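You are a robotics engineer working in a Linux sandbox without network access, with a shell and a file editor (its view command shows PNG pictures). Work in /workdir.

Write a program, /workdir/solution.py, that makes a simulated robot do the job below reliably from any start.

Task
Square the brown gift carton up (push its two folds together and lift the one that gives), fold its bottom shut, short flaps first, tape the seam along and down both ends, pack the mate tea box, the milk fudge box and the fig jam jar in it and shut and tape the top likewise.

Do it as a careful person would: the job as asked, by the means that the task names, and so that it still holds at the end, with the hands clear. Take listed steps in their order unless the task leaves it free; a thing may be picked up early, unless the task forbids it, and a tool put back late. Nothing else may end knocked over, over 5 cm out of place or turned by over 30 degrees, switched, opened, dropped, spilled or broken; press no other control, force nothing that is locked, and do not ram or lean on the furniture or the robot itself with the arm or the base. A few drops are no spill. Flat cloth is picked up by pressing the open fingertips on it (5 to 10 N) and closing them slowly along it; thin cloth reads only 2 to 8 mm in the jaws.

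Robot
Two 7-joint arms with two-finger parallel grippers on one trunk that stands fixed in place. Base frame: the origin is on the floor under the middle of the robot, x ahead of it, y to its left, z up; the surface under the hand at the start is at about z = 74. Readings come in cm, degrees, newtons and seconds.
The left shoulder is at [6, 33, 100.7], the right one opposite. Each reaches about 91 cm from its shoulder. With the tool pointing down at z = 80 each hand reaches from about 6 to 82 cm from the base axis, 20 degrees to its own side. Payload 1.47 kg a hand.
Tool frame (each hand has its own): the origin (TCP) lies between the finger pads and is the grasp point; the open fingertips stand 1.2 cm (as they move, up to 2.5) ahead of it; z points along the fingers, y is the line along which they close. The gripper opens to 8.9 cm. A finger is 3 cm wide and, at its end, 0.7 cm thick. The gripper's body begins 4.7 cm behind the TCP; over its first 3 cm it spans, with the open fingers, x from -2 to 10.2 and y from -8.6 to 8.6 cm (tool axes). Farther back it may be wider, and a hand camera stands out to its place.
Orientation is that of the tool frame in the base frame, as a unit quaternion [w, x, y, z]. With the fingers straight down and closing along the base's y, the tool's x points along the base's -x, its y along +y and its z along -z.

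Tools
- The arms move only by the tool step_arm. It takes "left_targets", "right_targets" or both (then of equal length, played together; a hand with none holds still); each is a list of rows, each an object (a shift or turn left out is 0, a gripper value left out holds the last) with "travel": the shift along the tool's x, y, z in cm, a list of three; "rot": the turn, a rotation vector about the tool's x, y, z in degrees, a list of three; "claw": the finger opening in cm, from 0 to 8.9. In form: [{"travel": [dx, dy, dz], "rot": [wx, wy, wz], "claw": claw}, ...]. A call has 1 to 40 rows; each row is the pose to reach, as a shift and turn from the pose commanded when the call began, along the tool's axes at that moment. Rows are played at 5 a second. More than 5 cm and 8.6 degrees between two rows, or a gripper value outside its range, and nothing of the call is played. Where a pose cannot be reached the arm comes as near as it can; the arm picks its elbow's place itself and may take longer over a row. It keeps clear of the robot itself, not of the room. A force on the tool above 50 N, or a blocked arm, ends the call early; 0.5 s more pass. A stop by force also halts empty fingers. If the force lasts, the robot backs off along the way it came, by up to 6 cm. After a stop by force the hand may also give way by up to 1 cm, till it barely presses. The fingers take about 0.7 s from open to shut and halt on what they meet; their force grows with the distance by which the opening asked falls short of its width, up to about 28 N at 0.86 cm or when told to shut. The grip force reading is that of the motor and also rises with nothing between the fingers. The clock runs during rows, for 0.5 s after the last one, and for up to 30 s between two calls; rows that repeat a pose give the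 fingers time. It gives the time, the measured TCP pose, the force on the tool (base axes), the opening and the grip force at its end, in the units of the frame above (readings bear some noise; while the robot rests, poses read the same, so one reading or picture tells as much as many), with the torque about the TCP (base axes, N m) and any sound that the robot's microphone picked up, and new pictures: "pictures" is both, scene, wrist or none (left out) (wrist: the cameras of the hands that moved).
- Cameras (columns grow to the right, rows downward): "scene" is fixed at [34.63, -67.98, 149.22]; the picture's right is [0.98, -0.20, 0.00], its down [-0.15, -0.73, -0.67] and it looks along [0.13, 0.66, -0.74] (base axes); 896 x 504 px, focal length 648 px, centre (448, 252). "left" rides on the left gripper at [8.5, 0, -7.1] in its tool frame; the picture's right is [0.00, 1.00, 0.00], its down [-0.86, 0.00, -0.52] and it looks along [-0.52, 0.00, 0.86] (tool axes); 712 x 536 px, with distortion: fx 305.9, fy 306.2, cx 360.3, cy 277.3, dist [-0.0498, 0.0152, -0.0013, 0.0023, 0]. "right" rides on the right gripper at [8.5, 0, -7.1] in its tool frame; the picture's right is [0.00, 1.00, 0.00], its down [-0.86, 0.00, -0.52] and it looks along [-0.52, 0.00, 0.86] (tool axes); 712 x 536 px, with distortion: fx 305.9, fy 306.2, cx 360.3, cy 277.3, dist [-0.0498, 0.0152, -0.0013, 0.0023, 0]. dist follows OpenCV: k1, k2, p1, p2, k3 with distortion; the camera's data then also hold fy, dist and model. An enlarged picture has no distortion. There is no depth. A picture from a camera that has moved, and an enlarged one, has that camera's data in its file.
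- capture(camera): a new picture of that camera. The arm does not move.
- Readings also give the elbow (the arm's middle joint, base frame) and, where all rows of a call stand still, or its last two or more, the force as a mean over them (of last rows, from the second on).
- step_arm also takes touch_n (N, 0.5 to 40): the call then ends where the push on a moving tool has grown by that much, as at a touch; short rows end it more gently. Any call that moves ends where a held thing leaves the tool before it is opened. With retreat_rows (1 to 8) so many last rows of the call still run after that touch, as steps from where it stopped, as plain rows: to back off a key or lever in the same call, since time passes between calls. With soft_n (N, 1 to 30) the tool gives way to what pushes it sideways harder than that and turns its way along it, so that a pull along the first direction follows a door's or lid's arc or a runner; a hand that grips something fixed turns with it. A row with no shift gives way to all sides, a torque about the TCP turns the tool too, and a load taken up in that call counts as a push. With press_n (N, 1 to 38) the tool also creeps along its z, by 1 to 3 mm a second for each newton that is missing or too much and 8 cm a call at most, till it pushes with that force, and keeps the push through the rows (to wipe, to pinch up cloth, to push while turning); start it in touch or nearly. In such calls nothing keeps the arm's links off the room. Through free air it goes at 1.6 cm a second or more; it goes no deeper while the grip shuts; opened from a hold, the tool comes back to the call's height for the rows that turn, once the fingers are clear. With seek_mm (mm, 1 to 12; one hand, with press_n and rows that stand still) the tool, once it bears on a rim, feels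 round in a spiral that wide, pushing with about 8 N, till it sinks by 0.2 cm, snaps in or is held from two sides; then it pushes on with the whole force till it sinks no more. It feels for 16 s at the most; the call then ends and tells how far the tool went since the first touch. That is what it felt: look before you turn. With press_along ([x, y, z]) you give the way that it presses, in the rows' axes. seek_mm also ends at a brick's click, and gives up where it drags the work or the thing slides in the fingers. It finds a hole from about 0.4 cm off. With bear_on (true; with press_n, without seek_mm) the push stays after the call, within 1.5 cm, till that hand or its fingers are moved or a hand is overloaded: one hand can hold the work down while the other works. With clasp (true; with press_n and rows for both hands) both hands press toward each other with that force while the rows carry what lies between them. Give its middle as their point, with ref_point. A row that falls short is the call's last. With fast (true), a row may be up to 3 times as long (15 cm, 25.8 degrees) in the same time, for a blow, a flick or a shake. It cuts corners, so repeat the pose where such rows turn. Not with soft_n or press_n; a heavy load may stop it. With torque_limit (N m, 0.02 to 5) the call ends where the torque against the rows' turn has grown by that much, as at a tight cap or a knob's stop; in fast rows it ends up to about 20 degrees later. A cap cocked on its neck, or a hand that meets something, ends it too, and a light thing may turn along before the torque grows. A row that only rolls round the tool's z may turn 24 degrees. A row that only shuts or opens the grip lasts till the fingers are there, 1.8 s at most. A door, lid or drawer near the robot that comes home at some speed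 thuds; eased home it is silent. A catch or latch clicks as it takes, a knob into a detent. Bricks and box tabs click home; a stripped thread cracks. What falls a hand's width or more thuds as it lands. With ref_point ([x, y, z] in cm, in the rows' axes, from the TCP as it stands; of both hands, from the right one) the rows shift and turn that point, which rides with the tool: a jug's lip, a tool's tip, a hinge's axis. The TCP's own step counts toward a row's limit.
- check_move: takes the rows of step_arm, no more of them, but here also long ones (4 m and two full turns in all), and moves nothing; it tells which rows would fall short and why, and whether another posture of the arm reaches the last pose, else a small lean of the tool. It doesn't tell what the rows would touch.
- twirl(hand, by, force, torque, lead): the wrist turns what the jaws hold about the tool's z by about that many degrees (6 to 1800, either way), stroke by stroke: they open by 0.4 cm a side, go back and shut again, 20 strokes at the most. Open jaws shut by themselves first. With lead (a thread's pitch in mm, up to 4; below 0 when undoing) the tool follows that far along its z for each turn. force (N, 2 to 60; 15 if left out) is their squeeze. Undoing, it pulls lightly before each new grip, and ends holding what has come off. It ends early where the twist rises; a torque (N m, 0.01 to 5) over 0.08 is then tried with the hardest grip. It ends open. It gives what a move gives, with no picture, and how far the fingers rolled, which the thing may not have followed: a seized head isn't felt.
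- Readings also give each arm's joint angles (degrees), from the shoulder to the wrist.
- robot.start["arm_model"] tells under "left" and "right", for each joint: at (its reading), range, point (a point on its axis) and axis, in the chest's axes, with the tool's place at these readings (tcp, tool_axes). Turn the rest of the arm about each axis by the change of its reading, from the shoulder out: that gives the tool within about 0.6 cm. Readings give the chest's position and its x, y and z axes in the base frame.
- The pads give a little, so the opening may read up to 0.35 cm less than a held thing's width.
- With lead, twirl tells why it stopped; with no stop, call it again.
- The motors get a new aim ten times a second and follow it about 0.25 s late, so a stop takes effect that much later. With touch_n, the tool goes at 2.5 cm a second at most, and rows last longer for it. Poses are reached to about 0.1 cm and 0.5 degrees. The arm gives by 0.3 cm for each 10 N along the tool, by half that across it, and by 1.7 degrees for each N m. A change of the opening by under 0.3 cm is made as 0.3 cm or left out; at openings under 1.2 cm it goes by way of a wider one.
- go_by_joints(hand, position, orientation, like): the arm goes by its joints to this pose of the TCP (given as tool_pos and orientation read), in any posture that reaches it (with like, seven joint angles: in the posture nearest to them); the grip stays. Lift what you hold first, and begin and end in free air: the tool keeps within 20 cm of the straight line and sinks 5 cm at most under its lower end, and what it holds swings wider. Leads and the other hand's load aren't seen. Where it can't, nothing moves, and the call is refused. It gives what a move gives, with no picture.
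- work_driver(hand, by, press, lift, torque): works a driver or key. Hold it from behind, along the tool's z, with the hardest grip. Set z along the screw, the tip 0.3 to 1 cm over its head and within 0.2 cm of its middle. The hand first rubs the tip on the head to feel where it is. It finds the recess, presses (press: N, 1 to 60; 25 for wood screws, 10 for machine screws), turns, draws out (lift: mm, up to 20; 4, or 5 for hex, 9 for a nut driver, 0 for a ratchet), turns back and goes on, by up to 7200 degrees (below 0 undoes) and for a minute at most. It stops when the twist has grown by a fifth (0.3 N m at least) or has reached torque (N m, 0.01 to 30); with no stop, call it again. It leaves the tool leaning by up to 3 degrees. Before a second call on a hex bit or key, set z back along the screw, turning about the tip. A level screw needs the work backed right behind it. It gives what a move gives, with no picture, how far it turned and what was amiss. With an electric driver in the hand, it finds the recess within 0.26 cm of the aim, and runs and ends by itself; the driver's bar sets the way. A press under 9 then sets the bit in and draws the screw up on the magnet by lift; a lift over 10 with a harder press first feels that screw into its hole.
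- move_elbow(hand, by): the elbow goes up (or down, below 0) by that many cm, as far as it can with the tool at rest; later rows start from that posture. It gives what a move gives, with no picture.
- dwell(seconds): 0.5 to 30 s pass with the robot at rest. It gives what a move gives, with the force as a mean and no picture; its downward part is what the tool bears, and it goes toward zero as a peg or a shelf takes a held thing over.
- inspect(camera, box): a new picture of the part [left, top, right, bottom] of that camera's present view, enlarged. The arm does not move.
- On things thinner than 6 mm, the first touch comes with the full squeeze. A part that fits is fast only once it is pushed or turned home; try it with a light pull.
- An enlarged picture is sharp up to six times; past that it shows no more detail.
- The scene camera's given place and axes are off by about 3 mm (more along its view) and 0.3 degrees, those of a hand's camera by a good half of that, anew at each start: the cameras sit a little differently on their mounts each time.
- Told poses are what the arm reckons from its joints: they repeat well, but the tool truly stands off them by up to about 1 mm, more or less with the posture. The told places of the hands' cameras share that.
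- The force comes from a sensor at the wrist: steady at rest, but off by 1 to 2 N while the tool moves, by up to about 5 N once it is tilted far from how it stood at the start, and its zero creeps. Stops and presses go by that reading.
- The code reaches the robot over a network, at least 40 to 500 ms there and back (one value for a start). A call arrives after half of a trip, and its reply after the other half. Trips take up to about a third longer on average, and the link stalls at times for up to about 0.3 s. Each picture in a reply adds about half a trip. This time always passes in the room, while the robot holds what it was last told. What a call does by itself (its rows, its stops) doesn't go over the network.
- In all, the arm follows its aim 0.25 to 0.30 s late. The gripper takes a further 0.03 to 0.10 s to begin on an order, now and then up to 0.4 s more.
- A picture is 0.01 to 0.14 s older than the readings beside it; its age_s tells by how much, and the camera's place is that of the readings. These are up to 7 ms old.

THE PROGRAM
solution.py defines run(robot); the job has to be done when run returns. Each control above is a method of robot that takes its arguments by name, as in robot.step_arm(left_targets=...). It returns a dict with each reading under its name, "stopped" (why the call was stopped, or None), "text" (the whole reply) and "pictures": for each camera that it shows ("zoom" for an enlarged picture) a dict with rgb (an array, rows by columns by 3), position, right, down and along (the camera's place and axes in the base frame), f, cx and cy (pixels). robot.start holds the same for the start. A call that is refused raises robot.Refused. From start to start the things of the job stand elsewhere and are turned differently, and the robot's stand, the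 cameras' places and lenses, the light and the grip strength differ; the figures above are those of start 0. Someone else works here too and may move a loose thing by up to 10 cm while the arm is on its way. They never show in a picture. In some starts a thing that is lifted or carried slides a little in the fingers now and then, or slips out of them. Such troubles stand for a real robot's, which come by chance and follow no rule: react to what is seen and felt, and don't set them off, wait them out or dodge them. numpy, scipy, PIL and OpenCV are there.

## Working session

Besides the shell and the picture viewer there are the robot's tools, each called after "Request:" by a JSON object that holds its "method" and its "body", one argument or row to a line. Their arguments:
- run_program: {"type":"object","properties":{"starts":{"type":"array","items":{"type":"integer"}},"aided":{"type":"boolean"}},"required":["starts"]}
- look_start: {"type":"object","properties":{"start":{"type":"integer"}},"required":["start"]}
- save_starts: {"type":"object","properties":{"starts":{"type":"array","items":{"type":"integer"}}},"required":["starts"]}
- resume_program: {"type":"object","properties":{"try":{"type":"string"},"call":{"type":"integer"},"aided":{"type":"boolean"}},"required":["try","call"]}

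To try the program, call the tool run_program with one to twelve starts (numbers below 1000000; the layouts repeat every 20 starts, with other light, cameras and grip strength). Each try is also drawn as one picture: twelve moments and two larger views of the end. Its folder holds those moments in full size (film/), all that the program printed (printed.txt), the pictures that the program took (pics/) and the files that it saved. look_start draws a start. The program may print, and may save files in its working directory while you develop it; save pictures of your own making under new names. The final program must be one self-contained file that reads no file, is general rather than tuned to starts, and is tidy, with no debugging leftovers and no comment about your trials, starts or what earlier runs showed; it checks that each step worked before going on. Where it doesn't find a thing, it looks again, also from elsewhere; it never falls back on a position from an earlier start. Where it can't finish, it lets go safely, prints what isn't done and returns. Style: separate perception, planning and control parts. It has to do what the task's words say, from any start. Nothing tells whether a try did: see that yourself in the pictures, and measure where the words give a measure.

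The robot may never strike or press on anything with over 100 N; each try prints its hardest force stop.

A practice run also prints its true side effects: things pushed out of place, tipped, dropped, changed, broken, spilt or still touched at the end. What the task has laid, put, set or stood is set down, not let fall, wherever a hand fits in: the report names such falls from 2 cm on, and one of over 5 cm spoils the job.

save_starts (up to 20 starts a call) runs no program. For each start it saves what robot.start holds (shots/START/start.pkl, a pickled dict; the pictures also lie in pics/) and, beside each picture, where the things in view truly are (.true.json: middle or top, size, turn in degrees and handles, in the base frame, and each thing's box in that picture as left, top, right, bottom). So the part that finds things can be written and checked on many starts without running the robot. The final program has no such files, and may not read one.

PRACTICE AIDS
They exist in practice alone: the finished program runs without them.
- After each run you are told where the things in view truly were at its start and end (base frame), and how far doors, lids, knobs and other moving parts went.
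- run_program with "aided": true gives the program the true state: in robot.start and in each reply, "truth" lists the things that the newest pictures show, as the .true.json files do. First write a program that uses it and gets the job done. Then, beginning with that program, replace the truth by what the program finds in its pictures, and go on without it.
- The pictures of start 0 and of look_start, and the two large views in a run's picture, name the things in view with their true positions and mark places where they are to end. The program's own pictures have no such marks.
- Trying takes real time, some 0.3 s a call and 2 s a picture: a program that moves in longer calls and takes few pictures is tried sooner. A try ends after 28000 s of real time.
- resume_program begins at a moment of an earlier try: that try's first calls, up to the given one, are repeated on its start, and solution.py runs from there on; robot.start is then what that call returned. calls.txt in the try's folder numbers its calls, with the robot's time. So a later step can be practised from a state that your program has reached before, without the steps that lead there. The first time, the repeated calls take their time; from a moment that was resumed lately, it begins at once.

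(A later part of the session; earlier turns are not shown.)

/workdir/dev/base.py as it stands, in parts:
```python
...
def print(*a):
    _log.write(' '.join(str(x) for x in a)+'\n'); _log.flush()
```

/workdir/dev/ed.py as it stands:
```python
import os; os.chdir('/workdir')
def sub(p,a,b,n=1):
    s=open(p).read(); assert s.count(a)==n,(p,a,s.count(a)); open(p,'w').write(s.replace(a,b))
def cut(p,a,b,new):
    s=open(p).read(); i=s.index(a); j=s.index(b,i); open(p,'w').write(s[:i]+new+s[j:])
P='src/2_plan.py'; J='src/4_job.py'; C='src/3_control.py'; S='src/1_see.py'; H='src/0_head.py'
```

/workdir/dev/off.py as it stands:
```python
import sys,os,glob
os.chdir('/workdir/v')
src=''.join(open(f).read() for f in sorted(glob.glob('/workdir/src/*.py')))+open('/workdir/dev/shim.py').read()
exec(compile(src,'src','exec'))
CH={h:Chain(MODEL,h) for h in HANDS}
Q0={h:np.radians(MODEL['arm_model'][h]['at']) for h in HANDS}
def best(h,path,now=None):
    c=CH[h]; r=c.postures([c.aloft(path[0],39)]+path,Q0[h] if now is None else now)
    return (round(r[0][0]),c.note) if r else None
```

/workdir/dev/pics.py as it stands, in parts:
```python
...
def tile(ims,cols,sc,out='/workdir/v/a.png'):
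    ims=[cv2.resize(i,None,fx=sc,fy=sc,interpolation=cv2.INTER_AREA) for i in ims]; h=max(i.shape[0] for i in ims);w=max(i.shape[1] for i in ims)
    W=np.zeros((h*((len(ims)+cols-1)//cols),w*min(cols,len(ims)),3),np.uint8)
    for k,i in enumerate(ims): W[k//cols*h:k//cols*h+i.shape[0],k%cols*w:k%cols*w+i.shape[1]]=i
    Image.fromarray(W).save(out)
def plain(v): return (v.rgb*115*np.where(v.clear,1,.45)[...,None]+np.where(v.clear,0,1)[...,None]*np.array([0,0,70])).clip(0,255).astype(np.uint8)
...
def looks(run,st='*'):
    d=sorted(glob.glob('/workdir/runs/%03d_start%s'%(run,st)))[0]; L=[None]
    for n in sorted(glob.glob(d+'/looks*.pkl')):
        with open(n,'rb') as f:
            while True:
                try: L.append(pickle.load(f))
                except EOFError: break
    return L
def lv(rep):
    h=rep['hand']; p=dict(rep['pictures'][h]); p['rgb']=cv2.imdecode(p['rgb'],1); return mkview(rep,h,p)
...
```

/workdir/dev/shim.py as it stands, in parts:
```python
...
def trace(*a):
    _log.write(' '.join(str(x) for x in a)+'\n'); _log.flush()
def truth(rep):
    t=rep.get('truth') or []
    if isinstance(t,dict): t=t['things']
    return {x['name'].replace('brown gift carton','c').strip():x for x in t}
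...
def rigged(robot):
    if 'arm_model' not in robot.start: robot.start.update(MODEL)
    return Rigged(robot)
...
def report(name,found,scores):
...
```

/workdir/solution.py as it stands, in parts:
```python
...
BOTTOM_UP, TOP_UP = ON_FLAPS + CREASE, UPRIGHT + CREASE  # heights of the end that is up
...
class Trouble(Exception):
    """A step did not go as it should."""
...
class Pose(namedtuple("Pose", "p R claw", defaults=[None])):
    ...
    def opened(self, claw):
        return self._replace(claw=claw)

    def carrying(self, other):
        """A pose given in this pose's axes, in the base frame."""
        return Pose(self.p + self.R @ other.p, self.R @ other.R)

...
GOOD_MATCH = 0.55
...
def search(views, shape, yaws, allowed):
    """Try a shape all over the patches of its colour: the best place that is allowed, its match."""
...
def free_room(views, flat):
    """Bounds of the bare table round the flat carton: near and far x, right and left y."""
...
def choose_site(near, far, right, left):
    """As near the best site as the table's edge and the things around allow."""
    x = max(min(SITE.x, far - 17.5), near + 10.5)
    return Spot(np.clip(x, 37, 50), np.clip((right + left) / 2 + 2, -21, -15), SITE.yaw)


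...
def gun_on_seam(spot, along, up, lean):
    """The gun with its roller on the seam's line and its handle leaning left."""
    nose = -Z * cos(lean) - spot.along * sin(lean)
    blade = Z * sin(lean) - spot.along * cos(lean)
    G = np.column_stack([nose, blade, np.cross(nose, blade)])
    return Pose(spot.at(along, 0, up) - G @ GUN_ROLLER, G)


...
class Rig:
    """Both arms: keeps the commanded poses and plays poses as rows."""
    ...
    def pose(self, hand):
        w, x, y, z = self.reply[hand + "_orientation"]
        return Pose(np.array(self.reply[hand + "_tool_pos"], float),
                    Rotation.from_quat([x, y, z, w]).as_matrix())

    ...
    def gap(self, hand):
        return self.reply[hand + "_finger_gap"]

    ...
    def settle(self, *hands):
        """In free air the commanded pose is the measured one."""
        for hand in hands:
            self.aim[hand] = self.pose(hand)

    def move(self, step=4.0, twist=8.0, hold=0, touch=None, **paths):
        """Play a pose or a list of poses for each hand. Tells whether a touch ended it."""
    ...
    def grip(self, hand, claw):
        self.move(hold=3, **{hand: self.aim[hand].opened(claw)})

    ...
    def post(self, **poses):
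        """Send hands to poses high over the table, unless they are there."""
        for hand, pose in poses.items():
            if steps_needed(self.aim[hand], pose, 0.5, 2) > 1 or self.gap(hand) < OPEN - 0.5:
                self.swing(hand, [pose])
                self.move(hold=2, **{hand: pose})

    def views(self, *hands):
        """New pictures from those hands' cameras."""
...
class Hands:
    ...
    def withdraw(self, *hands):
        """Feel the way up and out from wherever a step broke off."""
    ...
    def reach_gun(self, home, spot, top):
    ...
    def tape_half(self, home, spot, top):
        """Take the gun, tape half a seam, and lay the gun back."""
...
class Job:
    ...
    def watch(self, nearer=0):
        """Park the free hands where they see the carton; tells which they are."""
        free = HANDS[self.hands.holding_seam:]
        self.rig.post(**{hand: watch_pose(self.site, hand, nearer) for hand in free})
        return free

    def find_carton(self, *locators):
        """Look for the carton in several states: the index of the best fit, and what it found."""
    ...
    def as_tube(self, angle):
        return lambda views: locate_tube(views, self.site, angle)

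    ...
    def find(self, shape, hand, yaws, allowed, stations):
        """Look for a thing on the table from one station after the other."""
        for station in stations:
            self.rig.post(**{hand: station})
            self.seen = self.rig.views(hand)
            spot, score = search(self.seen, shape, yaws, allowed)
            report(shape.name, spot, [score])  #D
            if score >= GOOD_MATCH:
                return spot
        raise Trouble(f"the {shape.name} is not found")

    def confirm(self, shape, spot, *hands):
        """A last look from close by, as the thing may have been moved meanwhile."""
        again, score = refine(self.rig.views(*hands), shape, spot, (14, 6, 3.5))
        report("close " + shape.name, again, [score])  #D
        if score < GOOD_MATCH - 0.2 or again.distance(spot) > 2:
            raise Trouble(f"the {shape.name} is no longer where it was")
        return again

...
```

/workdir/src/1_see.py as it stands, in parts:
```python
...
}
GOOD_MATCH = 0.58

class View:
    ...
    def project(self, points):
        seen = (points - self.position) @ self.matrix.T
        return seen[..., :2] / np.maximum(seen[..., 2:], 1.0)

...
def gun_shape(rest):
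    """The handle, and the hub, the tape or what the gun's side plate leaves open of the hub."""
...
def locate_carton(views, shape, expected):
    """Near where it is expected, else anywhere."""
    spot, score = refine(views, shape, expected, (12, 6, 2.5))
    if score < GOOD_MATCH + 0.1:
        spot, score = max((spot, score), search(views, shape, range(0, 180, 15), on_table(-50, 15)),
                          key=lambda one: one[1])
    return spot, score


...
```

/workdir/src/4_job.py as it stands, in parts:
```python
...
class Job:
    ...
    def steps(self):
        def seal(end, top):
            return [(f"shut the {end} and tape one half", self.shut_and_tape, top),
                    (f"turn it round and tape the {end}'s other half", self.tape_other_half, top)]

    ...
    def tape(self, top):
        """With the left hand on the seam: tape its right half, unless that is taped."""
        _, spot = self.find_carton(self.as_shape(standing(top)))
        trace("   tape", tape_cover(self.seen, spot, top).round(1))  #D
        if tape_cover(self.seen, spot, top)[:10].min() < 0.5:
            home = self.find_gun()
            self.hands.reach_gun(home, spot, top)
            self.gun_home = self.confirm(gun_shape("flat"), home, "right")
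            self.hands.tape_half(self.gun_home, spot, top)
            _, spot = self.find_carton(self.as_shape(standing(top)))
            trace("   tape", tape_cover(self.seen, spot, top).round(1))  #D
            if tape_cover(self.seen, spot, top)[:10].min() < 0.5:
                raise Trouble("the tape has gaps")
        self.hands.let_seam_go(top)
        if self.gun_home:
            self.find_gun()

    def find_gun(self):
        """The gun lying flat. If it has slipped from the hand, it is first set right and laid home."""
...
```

```bash
cd /workdir && python3 - <<'E'
exec(open('/workdir/dev/ed.py').read())
cut(J,'        for station in stations:\n            self.rig.post(**{hand: station})','    def confirm(','''        best = GOOD_MATCH, None, None
        for station in stations:
            self.rig.post(**{hand: station})
            self.seen = self.rig.views(hand)
            for key, shape in shapes.items():
                spot, score = search(self.seen, shape, yaws, allowed)
                if score > 0.5: report(shape.name + " " + key, spot, [score])  #D
                best = max(best, (score, key, spot), key=lambda one: one[0])
                if score > SURE_MATCH:
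                    return key, spot
        if not best[1]:
            raise Trouble(f"the {shape.name} is not found")
        return best[1:]

''')
sub(S,'GOOD_MATCH = 0.58','GOOD_MATCH, SURE_MATCH = 0.58, 0.69')
sub(S,'score < GOOD_MATCH + 0.1','score < SURE_MATCH')
sub(J,'''        if self.gun_home:
            self.find_gun()

''','''
    def tidy_gun(self, count):
        self.find_gun()

''')
sub(J,'''                    (f"turn it round and tape the {end}'s other half", self.tape_other_half, top)]''','''                    ("see the tape gun back in its place", self.tidy_gun),
                    (f"turn it round and tape the {end}'s other half", self.tape_other_half, top),
                    ("see the tape gun back in its place", self.tidy_gun)]''')
E
cat > dev/drop.py <<'E'
DROP={'rows':None,'hand':'right','rng':np.random.default_rng(int(time.time()*1000+os.getpid())%2**31)}
_play0=Rig._play
def _play(self,rows,touch):
    h=DROP['hand']
    if DROP['rows'] is not None and h in rows and not touch and 1.5<self.gap(h)<6 and self.reply[h+'_finger_force']>8 and rows[h][-1].claw is None:
        n=len(rows[h])
        if DROP['rows']<n:
            k=DROP['rows']+1; DROP['rows']=None; g=self.gap(h)
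            _play0(self,{h:rows[h][:k]+[rows[h][k-1].opened(g+1.0)]*2},None); z=self.pose(h)
            self.grip(h,0); self.settle(h)
            raise Trouble('DROPPED at %s z %s'%(z.p.round(),z.R[:,2].round(1)))
        DROP['rows']-=n
    return _play0(self,rows,touch)
Rig._play=_play
E
cat > dev/g3.py <<'E'
def run(robot):
    robot = rigged(robot)
    job = Job(robot); rig = job.rig; H = job.hands
    _, (sp, angle) = job.find_carton(job.as_tube(2))
    H.site = spot = choose_site(*free_room(job.seen, sp)); trace('site', spot)
    def roll_tape(spot, top, hold):
        rig.move(right=gun_on_seam(spot, -10, top + 4, -25).carrying(hold))
    H.roll_tape = roll_tape
    for k in range(6):
        top = (BOTTOM_UP, TOP_UP)[k % 2]
        try:
            home = job.find_gun(); H.reach_gun(home, spot, top)
            job.gun_home = job.confirm(gun_shape("flat"), home, "right")
            DROP['rows'] = int(DROP['rng'].integers(5, 58))
            H.tape_half(job.gun_home, spot, top)
        except Trouble as e:
            trace('TROUBLE t%.0f' % rig.reply['time'], e); DROP['rows'] = None
            H.withdraw('right')
            if 'not found' in str(e): break
    try: job.find_gun()
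    except Trouble as e: trace('TROUBLE', e)
    job.watch()
E
(cat src/*.py dev/shim.py dev/drop.py dev/g3.py) > solution.py; python3 -m py_compile solution.py
```

```text
(no output)
```

Request:
{"method": "run_program", "body": {
  "starts": [0,4,6,9,13],
  "aided": true
}}

```text
start 0: the program crashed; ended at 41 s after 33 calls; force stops 0; side effects: none; picture: runs/040_start0/film.png
truly, at the start (base frame, cm): brown gift carton middle [47.9, -6.2, 74.2], turned -110.0 degrees; mate tea box middle [42.2, 16.9, 76.0], turned -154.0 degrees; brown gift carton inside top [43.7, -4.7, 82.8], turned -110.0 degrees; milk fudge box middle [54.4, 27.5, 75.5], turned 64.0 degrees; fig jam jar middle [41.1, 29.4, 77.0], turned -80.0 degrees; brown gift carton back bottom flap middle [33.4, -19.1, 75.2], turned to 0.0 degrees (shut 90.0, open 0.0); brown gift carton back wall middle [42.2, -22.2, 75.2], turned to 178.0 degrees (shut 90.0, open 0.0); brown gift carton right bottom flap middle [32.6, -22.5, 74.5], turned to -0.0 degrees (shut 90.0, open 0.0); brown gift carton front bottom flap middle [39.1, -3.1, 74.2], turned to 0.0 degrees (shut 90.0, open 0.0); brown gift carton right wall middle [41.0, -25.6, 74.5], turned to 2.0 degrees (shut 90.0, open 0.0); brown gift carton left bottom flap middle [40.7, 0.1, 74.9], turned to 0.0 degrees (shut 90.0, open 0.0); brown gift carton left wall middle [49.1, -2.9, 74.9], turned to 2.0 degrees (shut 90.0, open 0.0); brown gift carton back top flap middle [51.0, -25.4, 75.2], turned to 0.0 degrees (shut 90.0, open 0.0); brown gift carton right top flap middle [49.5, -28.6, 74.5], turned to -0.0 degrees (shut 90.0, open 0.0); brown gift carton front top flap middle [56.8, -9.4, 74.2], turned to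 0.0 degrees (shut 90.0, open 0.0); brown gift carton left top flap middle [57.6, -6.0, 74.9], turned to 0.0 degrees (shut 90.0, open 0.0)
truly, at the end (base frame, cm): mate tea box middle [42.2, 16.9, 76.0], turned -154.0 degrees; brown gift carton inside top [43.7, -4.7, 82.8], turned -110.0 degrees; milk fudge box middle [54.4, 27.5, 75.5], turned 64.0 degrees; fig jam jar middle [41.1, 29.4, 77.0], turned -80.0 degrees; red tape gun middle [47.9, -48.7, 76.9], turned 11.0 degrees; brown gift carton right top flap middle [49.5, -28.6, 74.5], turned to -0.0 degrees (shut 90.0, open 0.0); brown gift carton right wall middle [41.0, -25.6, 74.5], turned to 2.0 degrees (shut 90.0, open 0.0); brown gift carton back top flap middle [51.0, -25.4, 75.2], turned to 0.0 degrees (shut 90.0, open 0.0); brown gift carton back wall middle [42.2, -22.2, 75.2], turned to 178.0 degrees (shut 90.0, open 0.0); brown gift carton right bottom flap middle [32.6, -22.5, 74.5], turned to -0.0 degrees (shut 90.0, open 0.0); brown gift carton back bottom flap middle [33.4, -19.1, 75.2], turned to 0.0 degrees (shut 90.0, open 0.0); brown gift carton left bottom flap middle [40.7, 0.1, 74.9], turned to 0.0 degrees (shut 90.0, open 0.0); brown gift carton left wall middle [49.1, -2.9, 74.9], turned to 2.0 degrees (shut 90.0, open 0.0); brown gift carton front bottom flap middle [39.1, -3.1, 74.2], turned to 0.0 degrees (shut 90.0, open 0.0)
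truly, parts that move: brown gift carton back bottom flap turns from 90 (shut) to 0 (open) degrees: 0 at the start, 0 to 0 on the way, 0 at the end; brown gift carton back wall turns from 90 (shut) to 0 (open) degrees: 178 at the start, 178 to 178 on the way, 178 at the end; brown gift carton right bottom flap turns from 90 (shut) to 0 (open) degrees: -0 at the start, -0 to -0 on the way, -0 at the end; brown gift carton front bottom flap turns from 90 (shut) to 0 (open) degrees: 0 at the start, 0 to 0 on the way, 0 at the end; brown gift carton right wall turns from 90 (shut) to 0 (open) degrees: 2 at the start, 2 to 2 on the way, 2 at the end; brown gift carton left bottom flap turns from 90 (shut) to 0 (open) degrees: 0 at the start, 0 to 0 on the way, 0 at the end; brown gift carton left wall turns from 90 (shut) to 0 (open) degrees: 2 at the start, 2 to 2 on the way, 2 at the end; brown gift carton back top flap turns from 90 (shut) to 0 (open) degrees: 0 at the start, 0 to 0 on the way, 0 at the end
Traceback (most recent call last):
  File "solution.py", line 1727, in run
    H.tape_half(job.gun_home, spot, top)
    ~~~~~~~~~~~^^^^^^^^^^^^^^^^^^^^^^^^^
  File "solution.py", line 1236, in tape_half
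    lead(raising + over, GUN_HOLD)
    ~~~~^^^^^^^^^^^^^^^^^^^^^^^^^^
  File "solution.py", line 1232, in lead
    rig.move(right=holding(hold, way), step=2.5, twist=6, hold=1)
    ~~~~~~~~^^^^^^^^^^^^^^^^^^^^^^^^^^^^^^^^^^^^^^^^^^^^^^^^^^^^^
  File "solution.py", line 874, in move
    if self._play({hand: poses[first:first + 40] for hand, poses in rows.items()}, touch):
       ~~~~~~~~~~^^^^^^^^^^^^^^^^^^^^^^^^^^^^^^^^^^^^^^^^^^^^^^^^^^^^^^^^^^^^^^^^^^^^^^^^
  File "solution.py", line 1707, in _play
    _play0(self,{h:rows[h][:k]+[rows[h][k-1].opened(g+1.0)]*2},None); z=self.pose(h)
    ~~~~~~^^^^^^^^^^^^^^^^^^^^^^^^^^^^^^^^^^^^^^^^^^^^^^^^^^^^^^^^^^
  File "solution.py", line 882, in _play
    self.reply = self.robot.step_arm(**order)
                 ~~~~~~~~~~~~~~~~~~~^^^^^^^^^
  File "solution.py", line 1669, in f
    CALLS[0]+=1; rep=getattr(s.r,n)(**k)
                     ~~~~~~~~~~~~~~^^^^^
Refused: the rows must be a list of 1 to 40 entries

start 4: the program ran to its end; ended at 293 s after 165 calls; force stops 0; side effects: none; picture: runs/040_start4/film.png
truly, at the start (base frame, cm): brown gift carton middle [39.3, -16.2, 74.2], turned -60.0 degrees; mate tea box middle [32.4, 7.2, 76.0], turned 96.0 degrees; brown gift carton inside top [35.4, -18.4, 82.8], turned -60.0 degrees; milk fudge box middle [62.1, 5.2, 75.5], turned -92.0 degrees; fig jam jar middle [55.0, 21.2, 77.0], turned -141.0 degrees; brown gift carton back wall middle [47.8, -30.9, 75.2], turned to 178.0 degrees (shut 90.0, open 0.0); brown gift carton back bottom flap middle [39.7, -35.6, 75.2], turned to 0.0 degrees (shut 90.0, open 0.0); brown gift carton back top flap middle [55.9, -26.1, 75.2], turned to 0.0 degrees (shut 90.0, open 0.0); brown gift carton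 front bottom flap middle [31.1, -20.9, 74.2], turned to 0.0 degrees (shut 90.0, open 0.0); brown gift carton left wall middle [37.5, -13.1, 74.9], turned to 2.0 degrees (shut 90.0, open 0.0); brown gift carton left bottom flap middle [29.7, -17.7, 74.9], turned to 0.0 degrees (shut 90.0, open 0.0); brown gift carton front top flap middle [47.4, -11.5, 74.2], turned to 0.0 degrees (shut 90.0, open 0.0); brown gift carton left top flap middle [45.3, -8.6, 74.9], turned to 0.0 degrees (shut 90.0, open 0.0); leaflet middle [75.9, -24.5, 87.3], turned -76.0 degrees; red tape gun middle [47.9, -58.6, 76.9], turned 10.0 degrees
truly, at the end (base frame, cm): brown gift carton middle [38.3, -14.2, 74.2], turned -51.0 degrees; mate tea box middle [32.4, 7.2, 76.0], turned 96.0 degrees; brown gift carton inside top [34.9, -17.1, 82.8], turned -51.0 degrees; milk fudge box middle [62.1, 5.2, 75.5], turned -92.0 degrees; fig jam jar middle [55.0, 21.2, 77.0], turned -141.0 degrees; red tape gun middle [37.9, -49.9, 82.7], turned 104.0 degrees; brown gift carton left top flap middle [43.1, -5.8, 74.9], turned to 0.0 degrees (shut 90.0, open 0.0); brown gift carton back bottom flap middle [41.9, -33.3, 75.1], turned to 0.4 degrees (shut 90.0, open 0.0)
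truly, parts that move: brown gift carton back wall turns from 90 (shut) to 0 (open) degrees: 178 at the start, 178 to 178 on the way, 178 at the end; brown gift carton back bottom flap turns from 90 (shut) to 0 (open) degrees: 0 at the start, 0 to 0.4 on the way, 0.4 at the end; brown gift carton back top flap turns from 90 (shut) to 0 (open) degrees: 0 at the start, 0 to 0 on the way, 0 at the end; brown gift carton front bottom flap turns from 90 (shut) to 0 (open) degrees: 0 at the start, 0 to 0 on the way, 0 at the end; brown gift carton left wall turns from 90 (shut) to 0 (open) degrees: 2 at the start, 2 to 2 on the way, 2 at the end; brown gift carton left bottom flap turns from 90 (shut) to 0 (open) degrees: 0 at the start, 0 to 0 on the way, 0 at the end; brown gift carton front top flap turns from 90 (shut) to 0 (open) degrees: 0 at the start, 0 to 0 on the way, 0 at the end; brown gift carton left top flap turns from 90 (shut) to 0 (open) degrees: 0 at the start, 0 to 0 on the way, 0 at the end

start 6: the program ran to its end; ended at 3045 s after 1453 calls; force stops 0; side effects: none; picture: runs/040_start6/film.png
truly, at the start (base frame, cm): brown gift carton middle [57.9, -9.8, 74.2], turned -97.0 degrees; mate tea box middle [60.3, 10.8, 76.0], turned -65.0 degrees; brown gift carton inside top [53.4, -9.3, 82.8], turned -97.0 degrees; milk fudge box middle [60.1, 26.9, 75.5], turned -85.0 degrees; fig jam jar middle [50.9, 21.8, 77.0], turned -102.0 degrees; brown gift carton back bottom flap middle [46.6, -25.6, 75.2], turned to 0.0 degrees (shut 90.0, open 0.0); brown gift carton front bottom flap middle [48.5, -8.7, 74.2], turned to 0.0 degrees (shut 90.0, open 0.0); brown gift carton left bottom flap middle [49.3, -5.3, 74.9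], turned to 0.0 degrees (shut 90.0, open 0.0); brown gift carton right bottom flap middle [46.6, -29.1, 74.5], turned to -0.0 degrees (shut 90.0, open 0.0); brown gift carton back wall middle [55.9, -26.6, 75.2], turned to 178.0 degrees (shut 90.0, open 0.0); brown gift carton left wall middle [58.3, -6.3, 74.9], turned to 2.0 degrees (shut 90.0, open 0.0); brown gift carton right wall middle [55.5, -30.2, 74.5], turned to 2.0 degrees (shut 90.0, open 0.0)
truly, at the end (base frame, cm): brown gift carton middle [57.9, -9.8, 74.2], turned -97.0 degrees; mate tea box middle [60.3, 10.8, 76.0], turned -65.0 degrees; brown gift carton inside top [53.4, -9.3, 82.8], turned -97.0 degrees; milk fudge box middle [60.1, 26.9, 75.5], turned -85.0 degrees; fig jam jar middle [50.9, 21.8, 77.0], turned -102.0 degrees; red tape gun middle [54.4, -48.4, 81.7], turned 14.0 degrees; brown gift carton left bottom flap middle [49.3, -5.3, 74.9], turned to 0.0 degrees (shut 90.0, open 0.0)
truly, parts that move: brown gift carton back bottom flap turns from 90 (shut) to 0 (open) degrees: 0 at the start, 0 to 0 on the way, 0 at the end; brown gift carton front bottom flap turns from 90 (shut) to 0 (open) degrees: 0 at the start, 0 to 0 on the way, 0 at the end; brown gift carton left bottom flap turns from 90 (shut) to 0 (open) degrees: 0 at the start, 0 to 0 on the way, 0 at the end; brown gift carton right bottom flap turns from 90 (shut) to 0 (open) degrees: -0 at the start, -0 to -0 on the way, -0 at the end; brown gift carton back wall turns from 90 (shut) to 0 (open) degrees: 178 at the start, 178 to 178 on the way, 178 at the end; brown gift carton left wall turns from 90 (shut) to 0 (open) degrees: 2 at the start, 2 to 2 on the way, 2 at the end; brown gift carton right wall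 turns from 90 (shut) to 0 (open) degrees: 2 at the start, 2 to 2 on the way, 2 at the end; brown gift carton right top flap turns from 90 (shut) to 0 (open) degrees: -0 at the start, -0 to -0 on the way, -0 at the end

start 9: the program ran to its end; ended at 384 s after 204 calls; force stops 1, the hardest at 50 N; side effects: none; picture: runs/040_start9/film.png
truly, at the start (base frame, cm): brown gift carton middle [44.2, -11.7, 74.2], turned -89.0 degrees; mate tea box middle [45.6, 13.9, 76.0], turned -87.0 degrees; brown gift carton inside top [39.7, -11.8, 82.8], turned -89.0 degrees; milk fudge box middle [63.5, 12.4, 75.5], turned 152.0 degrees; fig jam jar middle [25.4, 14.3, 77.0], turned 69.0 degrees; brown gift carton back top flap middle [54.0, -28.4, 75.2], turned to 0.0 degrees (shut 90.0, open 0.0); leaflet middle [70.2, -18.8, 87.3], turned -82.0 degrees; brown gift carton right top flap middle [53.7, -32.0, 74.5], turned to -0.0 degrees (shut 90.0, open 0.0); brown gift carton back wall middle [44.6, -28.6, 75.2], turned to 178.0 degrees (shut 90.0, open 0.0); brown gift carton right wall middle [44.7, -32.2, 74.5], turned to 2.0 degrees (shut 90.0, open 0.0); brown gift carton back bottom flap middle [35.2, -28.9, 75.2], turned to 0.0 degrees (shut 90.0, open 0.0); brown gift carton right bottom flap middle [35.7, -32.4, 74.5], turned to -0.0 degrees (shut 90.0, open 0.0); brown gift carton front top flap middle [53.6, -11.5, 74.2], turned to 0.0 degrees (shut 90.0, open 0.0); red tape gun middle [42.9, -53.6, 76.9], turned 10.0 degrees; brown gift carton left top flap middle [53.1, -8.0, 74.9], turned to 0.0 degrees (shut 90.0, open 0.0); brown gift carton left wall middle [44.1, -8.2, 74.9], turned to 2.0 degrees (shut 90.0, open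 0.0)
truly, at the end (base frame, cm): brown gift carton middle [44.4, -8.5, 74.2], turned -93.0 degrees; mate tea box middle [45.6, 13.9, 76.0], turned -87.0 degrees; brown gift carton inside top [39.9, -8.3, 82.8], turned -93.0 degrees; milk fudge box middle [63.5, 12.4, 75.5], turned 152.0 degrees; fig jam jar middle [25.4, 14.3, 77.0], turned 69.0 degrees; red tape gun middle [39.3, -49.3, 81.7], turned 19.0 degrees; brown gift carton left bottom flap middle [35.6, -4.5, 74.9], turned to -0.3 degrees (shut 90.0, open 0.0); brown gift carton left wall middle [44.6, -5.0, 74.9], turned to 2.0 degrees (shut 90.0, open 0.0)
truly, parts that move: brown gift carton back top flap turns from 90 (shut) to 0 (open) degrees: 0 at the start, 0 to 0.4 on the way, 0.4 at the end; brown gift carton right top flap turns from 90 (shut) to 0 (open) degrees: -0 at the start, -0.1 to 0.1 on the way, 0 at the end; brown gift carton back wall turns from 90 (shut) to 0 (open) degrees: 178 at the start, 178 to 178 on the way, 178 at the end; brown gift carton right wall turns from 90 (shut) to 0 (open) degrees: 2 at the start, 2 to 2 on the way, 2 at the end; brown gift carton back bottom flap turns from 90 (shut) to 0 (open) degrees: 0 at the start, 0 to 0.2 on the way, 0.2 at the end; brown gift carton right bottom flap turns from 90 (shut) to 0 (open) degrees: -0 at the start, -0 to 0.2 on the way, 0.2 at the end; brown gift carton front top flap turns from 90 (shut) to 0 (open) degrees: 0 at the start, 0 to 0.1 on the way, 0.1 at the end; brown gift carton left top flap turns from 90 (shut) to 0 (open) degrees: 0 at the start, 0 to 0.2 on the way, 0.2 at the end

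start 13: the program crashed; ended at 296 s after 159 calls; force stops 0; side effects: none; picture: runs/040_start13/film.png
truly, at the start (base frame, cm): brown gift carton middle [35.9, -11.4, 74.2], turned -69.0 degrees; mate tea box middle [49.7, 14.3, 76.0], turned -119.0 degrees; brown gift carton inside top [31.7, -13.0, 82.8], turned -69.0 degrees; milk fudge box middle [41.5, 27.9, 75.5], turned -17.0 degrees; fig jam jar middle [29.4, 9.6, 77.0], turned 44.0 degrees; brown gift carton back wall middle [42.1, -27.2, 75.2], turned to 178.0 degrees (shut 90.0, open 0.0); brown gift carton back top flap middle [50.8, -23.8, 75.2], turned to 0.0 degrees (shut 90.0, open 0.0); brown gift carton front top flap middle [44.6, -8.0, 74.2], turned to 0.0 degrees (shut 90.0, open 0.0); brown gift carton left wall middle [34.6, -8.1, 74.9], turned to 2.0 degrees (shut 90.0, open 0.0); brown gift carton right wall middle [43.4, -30.5, 74.5], turned to 2.0 degrees (shut 90.0, open 0.0); brown gift carton left top flap middle [43.0, -4.8, 74.9], turned to 0.0 degrees (shut 90.0, open 0.0); brown gift carton right top flap middle [51.7, -27.2, 74.5], turned to -0.0 degrees (shut 90.0, open 0.0); brown gift carton back bottom flap middle [33.3, -30.6, 75.2], turned to 0.0 degrees (shut 90.0, open 0.0); brown gift carton front bottom flap middle [27.2, -14.8, 74.2], turned to 0.0 degrees (shut 90.0, open 0.0); brown gift carton left bottom flap middle [26.2, -11.4, 74.9], turned to 0.0 degrees (shut 90.0, open 0.0); brown gift carton right bottom flap middle [35.0, -33.8, 74.5], turned to -0.0 degrees (shut 90.0, open 0.0)
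truly, at the end (base frame, cm): brown gift carton middle [37.8, -4.5, 74.2], turned -89.0 degrees; mate tea box middle [49.7, 14.3, 76.0], turned -119.0 degrees; brown gift carton inside top [33.3, -4.6, 82.8], turned -89.0 degrees; milk fudge box middle [41.5, 27.9, 75.5], turned -17.0 degrees; fig jam jar middle [29.4, 9.8, 77.0], turned 44.0 degrees; red tape gun middle [43.7, -54.5, 76.9], turned 11.0 degrees; brown gift carton right wall middle [38.3, -25.0, 74.5], turned to 2.0 degrees (shut 90.0, open 0.0); brown gift carton right top flap middle [47.3, -24.8, 74.5], turned to 0.0 degrees (shut 90.0, open 0.0); brown gift carton right bottom flap middle [29.3, -25.2, 74.5], turned to -0.0 degrees (shut 90.0, open 0.0); brown gift carton back wall middle [38.2, -21.5, 75.2], turned to 178.0 degrees (shut 90.0, open 0.0); brown gift carton back top flap middle [47.6, -21.3, 75.1], turned to 0.3 degrees (shut 90.0, open 0.0); brown gift carton back bottom flap middle [28.8, -21.7, 75.1], turned to 0.4 degrees (shut 90.0, open 0.0); brown gift carton left wall middle [37.7, -1.0, 74.9], turned to 2.0 degrees (shut 90.0, open 0.0); brown gift carton left top flap middle [46.7, -0.8, 74.8], turned to 0.2 degrees (shut 90.0, open 0.0); brown gift carton front top flap middle [47.2, -4.3, 74.2], turned to 0.0 degrees (shut 90.0, open 0.0)
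truly, parts that move: brown gift carton back wall turns from 90 (shut) to 0 (open) degrees: 178 at the start, 178 to 178 on the way, 178 at the end; brown gift carton back top flap turns from 90 (shut) to 0 (open) degrees: 0 at the start, 0 to 0.3 on the way, 0.3 at the end; brown gift carton front top flap turns from 90 (shut) to 0 (open) degrees: 0 at the start, 0 to 0 on the way, 0 at the end; brown gift carton left wall turns from 90 (shut) to 0 (open) degrees: 2 at the start, 2 to 2 on the way, 2 at the end; brown gift carton right wall turns from 90 (shut) to 0 (open) degrees: 2 at the start, 2 to 2 on the way, 2 at the end; brown gift carton left top flap turns from 90 (shut) to 0 (open) degrees: 0 at the start, 0 to 0.2 on the way, 0.2 at the end; brown gift carton right top flap turns from 90 (shut) to 0 (open) degrees: -0 at the start, -0 to -0 on the way, 0 at the end; brown gift carton back bottom flap turns from 90 (shut) to 0 (open) degrees: 0 at the start, 0 to 0.4 on the way, 0.4 at the end
Traceback (most recent call last):
  File "solution.py", line 1727, in run
    H.tape_half(job.gun_home, spot, top)
    ~~~~~~~~~~~^^^^^^^^^^^^^^^^^^^^^^^^^
  File "solution.py", line 1236, in tape_half
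    lead(raising + over, GUN_HOLD)
    ~~~~^^^^^^^^^^^^^^^^^^^^^^^^^^
  File "solution.py", line 1232, in lead
    rig.move(right=holding(hold, way), step=2.5, twist=6, hold=1)
    ~~~~~~~~^^^^^^^^^^^^^^^^^^^^^^^^^^^^^^^^^^^^^^^^^^^^^^^^^^^^^
  File "solution.py", line 874, in move
    if self._play({hand: poses[first:first + 40] for hand, poses in rows.items()}, touch):
       ~~~~~~~~~~^^^^^^^^^^^^^^^^^^^^^^^^^^^^^^^^^^^^^^^^^^^^^^^^^^^^^^^^^^^^^^^^^^^^^^^^
  File "solution.py", line 1707, in _play
    _play0(self,{h:rows[h][:k]+[rows[h][k-1].opened(g+1.0)]*2},None); z=self.pose(h)
    ~~~~~~^^^^^^^^^^^^^^^^^^^^^^^^^^^^^^^^^^^^^^^^^^^^^^^^^^^^^^^^^^
  File "solution.py", line 882, in _play
    self.reply = self.robot.step_arm(**order)
                 ~~~~~~~~~~~~~~~~~~~^^^^^^^^^
  File "solution.py", line 1669, in f
    CALLS[0]+=1; rep=getattr(s.r,n)(**k)
                     ~~~~~~~~~~~~~~^^^^^
Refused: the rows must be a list of 1 to 40 entries
```

```bash
cd /workdir; for s in 4 9 13; do echo "--- $s"; grep -v "seat\|close tape" runs/040_start$s/log.txt | cut -c1-150 | head -40; done;  echo "--- 6"; grep -v "seat\|close tape" runs/040_start6/log.txt | cut -c1-150 | head -24
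```

```text
--- 4
   #2 carton (38.97 -16.37 119.8) 5.0 [0.85] err -0.33 -0.17 -0.2 BW178
site (46.00 -21.00 90.0)
   #3 tape gun flat (51.14 -57.24 10.3)  [0.88] err -0.03 -0.24 0.3 tilt 0 z76.9
TROUBLE t44 DROPPED at [ 38. -58.  85.] z [ 0.7  0.1 -0.7]
   #6 tape gun flat (44.32 -57.00 39.8)  [0.88] err -0.11 -0.11 -0.2 tilt 0 z76.9
   relaid [0.01 0.06 0.04] 2.21
   #7 tape gun flat (51.36 -57.01 10.9)  [0.88] err -0.08 -0.26 -0.1 tilt 0 z76.9
TROUBLE t120 DROPPED at [ 38. -58.  88.] z [ 0.7  0.1 -0.7]
   #10 tape gun flat (44.45 -56.76 74.8)  [0.87] err -0.09 -0.10 -0.2 tilt 0 z76.9
   relaid [-0.04  0.14  0.02] 2.21
   #11 tape gun flat (51.49 -56.81 11.5)  [0.88] err -0.06 -0.26 0.5 tilt 0 z76.9
TROUBLE t201 DROPPED at [ 38. -58.  95.] z [ 0.7  0.  -0.7]
TROUBLE t244 the tape gun is not found
TROUBLE the tape gun is not found
--- 9
   #2 carton (43.85 -12.00 91.3) 5.0 [0.83] err -0.35 -0.30 0.3 RW2 BW178
site (42.00 -17.50 90.0)
   #3 tape gun flat (46.37 -52.17 10.5)  [0.88] err 0.20 -0.16 0.5 tilt 0 z76.9
   laid back [-4.62 -1.16  0.54] 2.21
TROUBLE t58 DROPPED at [ 36. -54.  91.] z [ 0.7  0.  -0.7]
   #7 tape gun flat (45.94 -52.34 11.7)  [0.88] err 0.20 -0.19 0.7 tilt 0 z76.9
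TROUBLE t112 a move was stopped: stopped in row 2 (right hand): the force on the tool passed its limit at 50 N (the readings are from after the stop);
   #12 tape gun on its roll (40.35 -34.47 103.0)  [0.73] err -0.16 0.02 0.0 tilt 90 z79.7
   #13 tape gun flat (52.65 -34.05 76.9)  [0.88] err 0.60 0.21 -1.1 tilt 2 z77.7
   relaid [-0.06 -0.07 -0.4 ] 2.21
   #14 tape gun flat (46.09 -52.17 12.6)  [0.88] err 0.17 -0.18 0.6 tilt 0 z76.9
TROUBLE t212 DROPPED at [ 39. -50. 115.] z [ 0.7  0.2 -0.7]
   #18 tape gun upside down (33.89 -66.23 132.6)  [0.77] err -0.15 -0.27 -0.4 tilt 176 z76.7
   relaid [-0.08  0.01  0.06] 2.21
   #19 tape gun upside down (46.11 -51.72 13.3)  [0.77] err 0.08 -0.03 0.3 tilt 176 z76.7
   relaid [-0.03 -0.04 -0.69] 2.21
   #20 tape gun on its roller (44.99 -47.92 20.5)  [0.53] err 2.38 0.24 1.5 tilt 90 z81.7
TROUBLE t334 the tape gun is not found
   #24 tape gun on its roller (44.99 -47.91 20.5)  [0.54] err 2.38 0.25 1.5 tilt 90 z81.7
TROUBLE the tape gun is not found
--- 13
   #2 carton (35.64 -11.69 111.1) 5.0 [0.86] err -0.26 -0.29 0.1 RW2
site (46.00 -16.50 90.0)
   #3 tape gun flat (46.19 -51.94 10.3)  [0.88] err 0.02 0.07 0.3 tilt 0 z76.9
TROUBLE t52 DROPPED at [ 45. -46. 117.] z [ 0.7  0.3 -0.6]
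   #6 tape gun flat (56.82 -48.14 89.9)  [0.88] err -0.18 0.16 -0.1 tilt 0 z76.9
   relaid [ 0.09 -0.24  0.09] 2.2
   #7 tape gun flat (46.57 -52.24 10.7)  [0.88] err 0.00 0.07 0.7 tilt 0 z76.9
TROUBLE t132 DROPPED at [ 38. -52. 104.] z [ 0.7  0.1 -0.7]
   #12 tape gun on its roll (39.27 -49.65 96.0)  [0.75] err -0.26 0.27 0.0 tilt 90 z78.9
   #13 tape gun flat (54.26 -50.38 67.1)  [0.88] err -0.09 0.21 0.1 tilt 0 z76.9
   relaid [-0.1  -0.05  0.05] 2.2
   #14 tape gun flat (46.70 -52.36 11.1)  [0.88] err -0.05 0.09 0.1 tilt 0 z76.9
TROUBLE t221 DROPPED at [ 37. -55.  83.] z [ 0.7  0.1 -0.7]
   #17 tape gun flat (43.73 -50.89 35.1)  [0.88] err 0.04 0.19 0.1 tilt 0 z76.9
   relaid [-0.   -0.12  0.02] 2.2
   #18 tape gun flat (46.94 -52.61 11.3)  [0.88] err -0.01 0.04 0.3 tilt 0 z76.9
   laid back [-0.01 -0.03  0.01] 2.2
--- 6
   #2 carton (57.50 -9.97 83.2) 4.0 [0.86] err -0.40 -0.17 0.2 
site (46.00 -18.00 90.0)
   #3 tape gun flat (61.22 -52.18 10.4)  [0.87] err 
TROUBLE t55 DROPPED at [ 47. -55. 112.] z [ 0.7 -0.  -0.7]
   #6 tape gun upside down (41.04 -57.71 85.1)  [0.72] err -0.36 -0.21 0.1 tilt 176 z76.7
   relaid [0.01 0.13 0.4 ] 2.21
   #7 tape gun upside down (61.41 -51.16 10.7)  [0.78] err 0.19 0.21 0.7 tilt 176 z76.7
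   relaid [-0.08 -0.22 -0.74] 2.21
   #8 tape gun on its roll (62.18 -46.97 17.4)  [0.52] err 4.38 0.58 3.4 tilt 90 z81.7
   #8 tape gun on its roller (61.92 -47.32 16.6)  [0.61] err 4.13 0.24 2.6 tilt 90 z81.7
   #10 tape gun on its roller (60.96 -46.16 13.5)  [0.53] err 3.16 1.39 -0.5 tilt 90 z81.7
   #12 tape gun on its roll (62.12 -46.94 17.5)  [0.51] err 4.32 0.61 3.5 tilt 90 z81.7
   #12 tape gun on its roller (61.84 -47.34 16.6)  [0.6] err 4.05 0.22 2.6 tilt 90 z81.7
   #14 tape gun on its roller (61.02 -46.10 13.6)  [0.52] err 3.22 1.45 -0.4 tilt 90 z81.7
   #16 tape gun on its roll (62.09 -46.99 17.6)  [0.51] err 4.30 0.56 3.6 tilt 90 z81.7
   #16 tape gun on its roller (61.84 -47.39 16.7)  [0.59] err 4.04 0.17 2.7 tilt 90 z81.7
   #18 tape gun on its roller (61.04 -46.11 13.5)  [0.53] err 3.25 1.44 -0.5 tilt 90 z81.7
   #20 tape gun on its roll (62.09 -47.00 17.6)  [0.51] err 4.29 0.55 3.6 tilt 90 z81.7
   #20 tape gun on its roller (61.86 -47.35 16.8)  [0.59] err 4.06 0.20 2.8 tilt 90 z81.7
   #22 tape gun on its roller (60.95 -46.17 13.6)  [0.53] err 3.16 1.38 -0.4 tilt 90 z81.7
   #24 tape gun on its roll (62.16 -46.96 17.5)  [0.51] err 4.36 0.59 3.5 tilt 90 z81.7
   #24 tape gun on its roller (61.90 -47.35 16.6)  [0.6] err 4.10 0.20 2.6 tilt 90 z81.7
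   #26 tape gun on its roller (61.04 -46.14 13.5)  [0.53] err 3.24 1.42 -0.5 tilt 90 z81.7
   #28 tape gun on its roll (62.12 -47.01 17.3)  [0.52] err 4.32 0.55 3.3 tilt 90 z81.7
```

```bash
cd /workdir && sed -n 1,22p runs/040_start9/log.txt | cut -c1-130; cat > /tmp/a.py <<'E'
exec(open('/workdir/dev/pics.py').read())
ims=[]
for st,ks in ((4,(-4,-3,-2)),(9,(20,21,22)),(6,(8,9,10))):
  L=looks(40,st)
  for k in ks:
    rep=L[k]; v=lv(rep); im=plain(v); g=[t for k,t in truth(rep).items() if 'gun' in k]
    print(st,k,g[0] if g else None)
    u=v.project(np.array(g[0]['centre'])).astype(int) if g else np.array([356,268])
    x0=int(np.clip(u[0]-140,0,712-280)); y0=int(np.clip(u[1]-120,0,536-240)); ims.append(im[y0:y0+240,x0:x0+280])
tile(ims,3,1.4)
E
python3 /tmp/a.py | cut -c1-220
```

```text
   #2 carton (43.85 -12.00 91.3) 5.0 [0.83] err -0.35 -0.30 0.3 RW2 BW178
site (42.00 -17.50 90.0)
   #3 tape gun flat (46.37 -52.17 10.5)  [0.88] err 0.20 -0.16 0.5 tilt 0 z76.9
   #4 close tape gun (46.49 -51.76 11.0)  [0.86] err 0.32 0.24 1.0 tilt 0 z76.9
   seat [ 4.6 -0.5 16.1] 0.89
   laid back [-4.62 -1.16  0.54] 2.21
TROUBLE t58 DROPPED at [ 36. -54.  91.] z [ 0.7  0.  -0.7]
   #7 tape gun flat (45.94 -52.34 11.7)  [0.88] err 0.20 -0.19 0.7 tilt 0 z76.9
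   #8 close tape gun (46.05 -51.93 12.1)  [0.86] err 0.31 0.22 1.1 tilt 0 z76.9
   seat [0.  0.  0.4] 0.89
   seat [-0.   0.1  0.4] 0.89
TROUBLE t112 a move was stopped: stopped in row 2 (right hand): the force on the tool passed its limit at 50 N (the readings are f
   #12 tape gun on its roll (40.35 -34.47 103.0)  [0.73] err -0.16 0.02 0.0 tilt 90 z79.7
   #13 tape gun flat (52.65 -34.05 76.9)  [0.88] err 0.60 0.21 -1.1 tilt 2 z77.7
   relaid [-0.06 -0.07 -0.4 ] 2.21
   #14 tape gun flat (46.09 -52.17 12.6)  [0.88] err 0.17 -0.18 0.6 tilt 0 z76.9
   #15 close tape gun (46.16 -51.76 13.0)  [0.86] err 0.25 0.23 1.0 tilt 0 z76.9
TROUBLE t212 DROPPED at [ 39. -50. 115.] z [ 0.7  0.2 -0.7]
   #18 tape gun upside down (33.89 -66.23 132.6)  [0.77] err -0.15 -0.27 -0.4 tilt 176 z76.7
   relaid [-0.08  0.01  0.06] 2.21
   #19 tape gun upside down (46.11 -51.72 13.3)  [0.77] err 0.08 -0.03 0.3 tilt 176 z76.7
   relaid [-0.03 -0.04 -0.69] 2.21
4 -4 {'name': 'red tape gun', 'centre': [37.9, -49.9, 82.7], 'size': [30.7, 12.5, 5.8], 'yaw': 104.0, 'tilt': 90, 'foot_top_z': [67.1, 98.3], 'handles': [[39.0, -54.7, 90.8]]}
4 -3 {'name': 'red tape gun', 'centre': [37.9, -49.9, 82.7], 'size': [30.7, 12.5, 5.8], 'yaw': 104.0, 'tilt': 90, 'foot_top_z': [67.1, 98.3], 'handles': [[39.0, -54.7, 90.8]]}
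4 -2 {'name': 'red tape gun', 'centre': [37.9, -49.9, 82.7], 'size': [30.7, 12.5, 5.8], 'yaw': 104.0, 'tilt': 90, 'foot_top_z': [67.1, 98.3], 'handles': [[39.0, -54.7, 90.8]]}
9 20 {'name': 'red tape gun', 'centre': [39.3, -49.3, 81.7], 'size': [30.7, 12.5, 5.8], 'yaw': 19.0, 'tilt': 90, 'foot_top_z': [69.4, 94.0], 'handles': [[32.0, -51.7, 87.3]]}
9 21 {'name': 'red tape gun', 'centre': [39.3, -49.3, 81.7], 'size': [30.7, 12.5, 5.8], 'yaw': 19.0, 'tilt': 90, 'foot_top_z': [69.4, 94.0], 'handles': [[32.0, -51.7, 87.3]]}
9 22 {'name': 'red tape gun', 'centre': [39.3, -49.3, 81.7], 'size': [30.7, 12.5, 5.8], 'yaw': 19.0, 'tilt': 90, 'foot_top_z': [69.4, 94.0], 'handles': [[32.0, -51.7, 87.3]]}
6 8 {'name': 'red tape gun', 'centre': [54.4, -48.4, 81.7], 'size': [30.7, 12.5, 5.8], 'yaw': 14.0, 'tilt': 90, 'foot_top_z': [69.4, 94.0], 'handles': [[47.0, -50.3, 87.3]]}
6 9 {'name': 'red tape gun', 'centre': [54.4, -48.4, 81.7], 'size': [30.7, 12.5, 5.8], 'yaw': 14.0, 'tilt': 90, 'foot_top_z': [69.4, 94.0], 'handles': [[47.0, -50.3, 87.3]]}
6 10 {'name': 'red tape gun', 'centre': [54.4, -48.4, 81.7], 'size': [30.7, 12.5, 5.8], 'yaw': 14.0, 'tilt': 90, 'foot_top_z': [69.4, 94.0], 'handles': [[47.0, -50.3, 87.3]]}
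```

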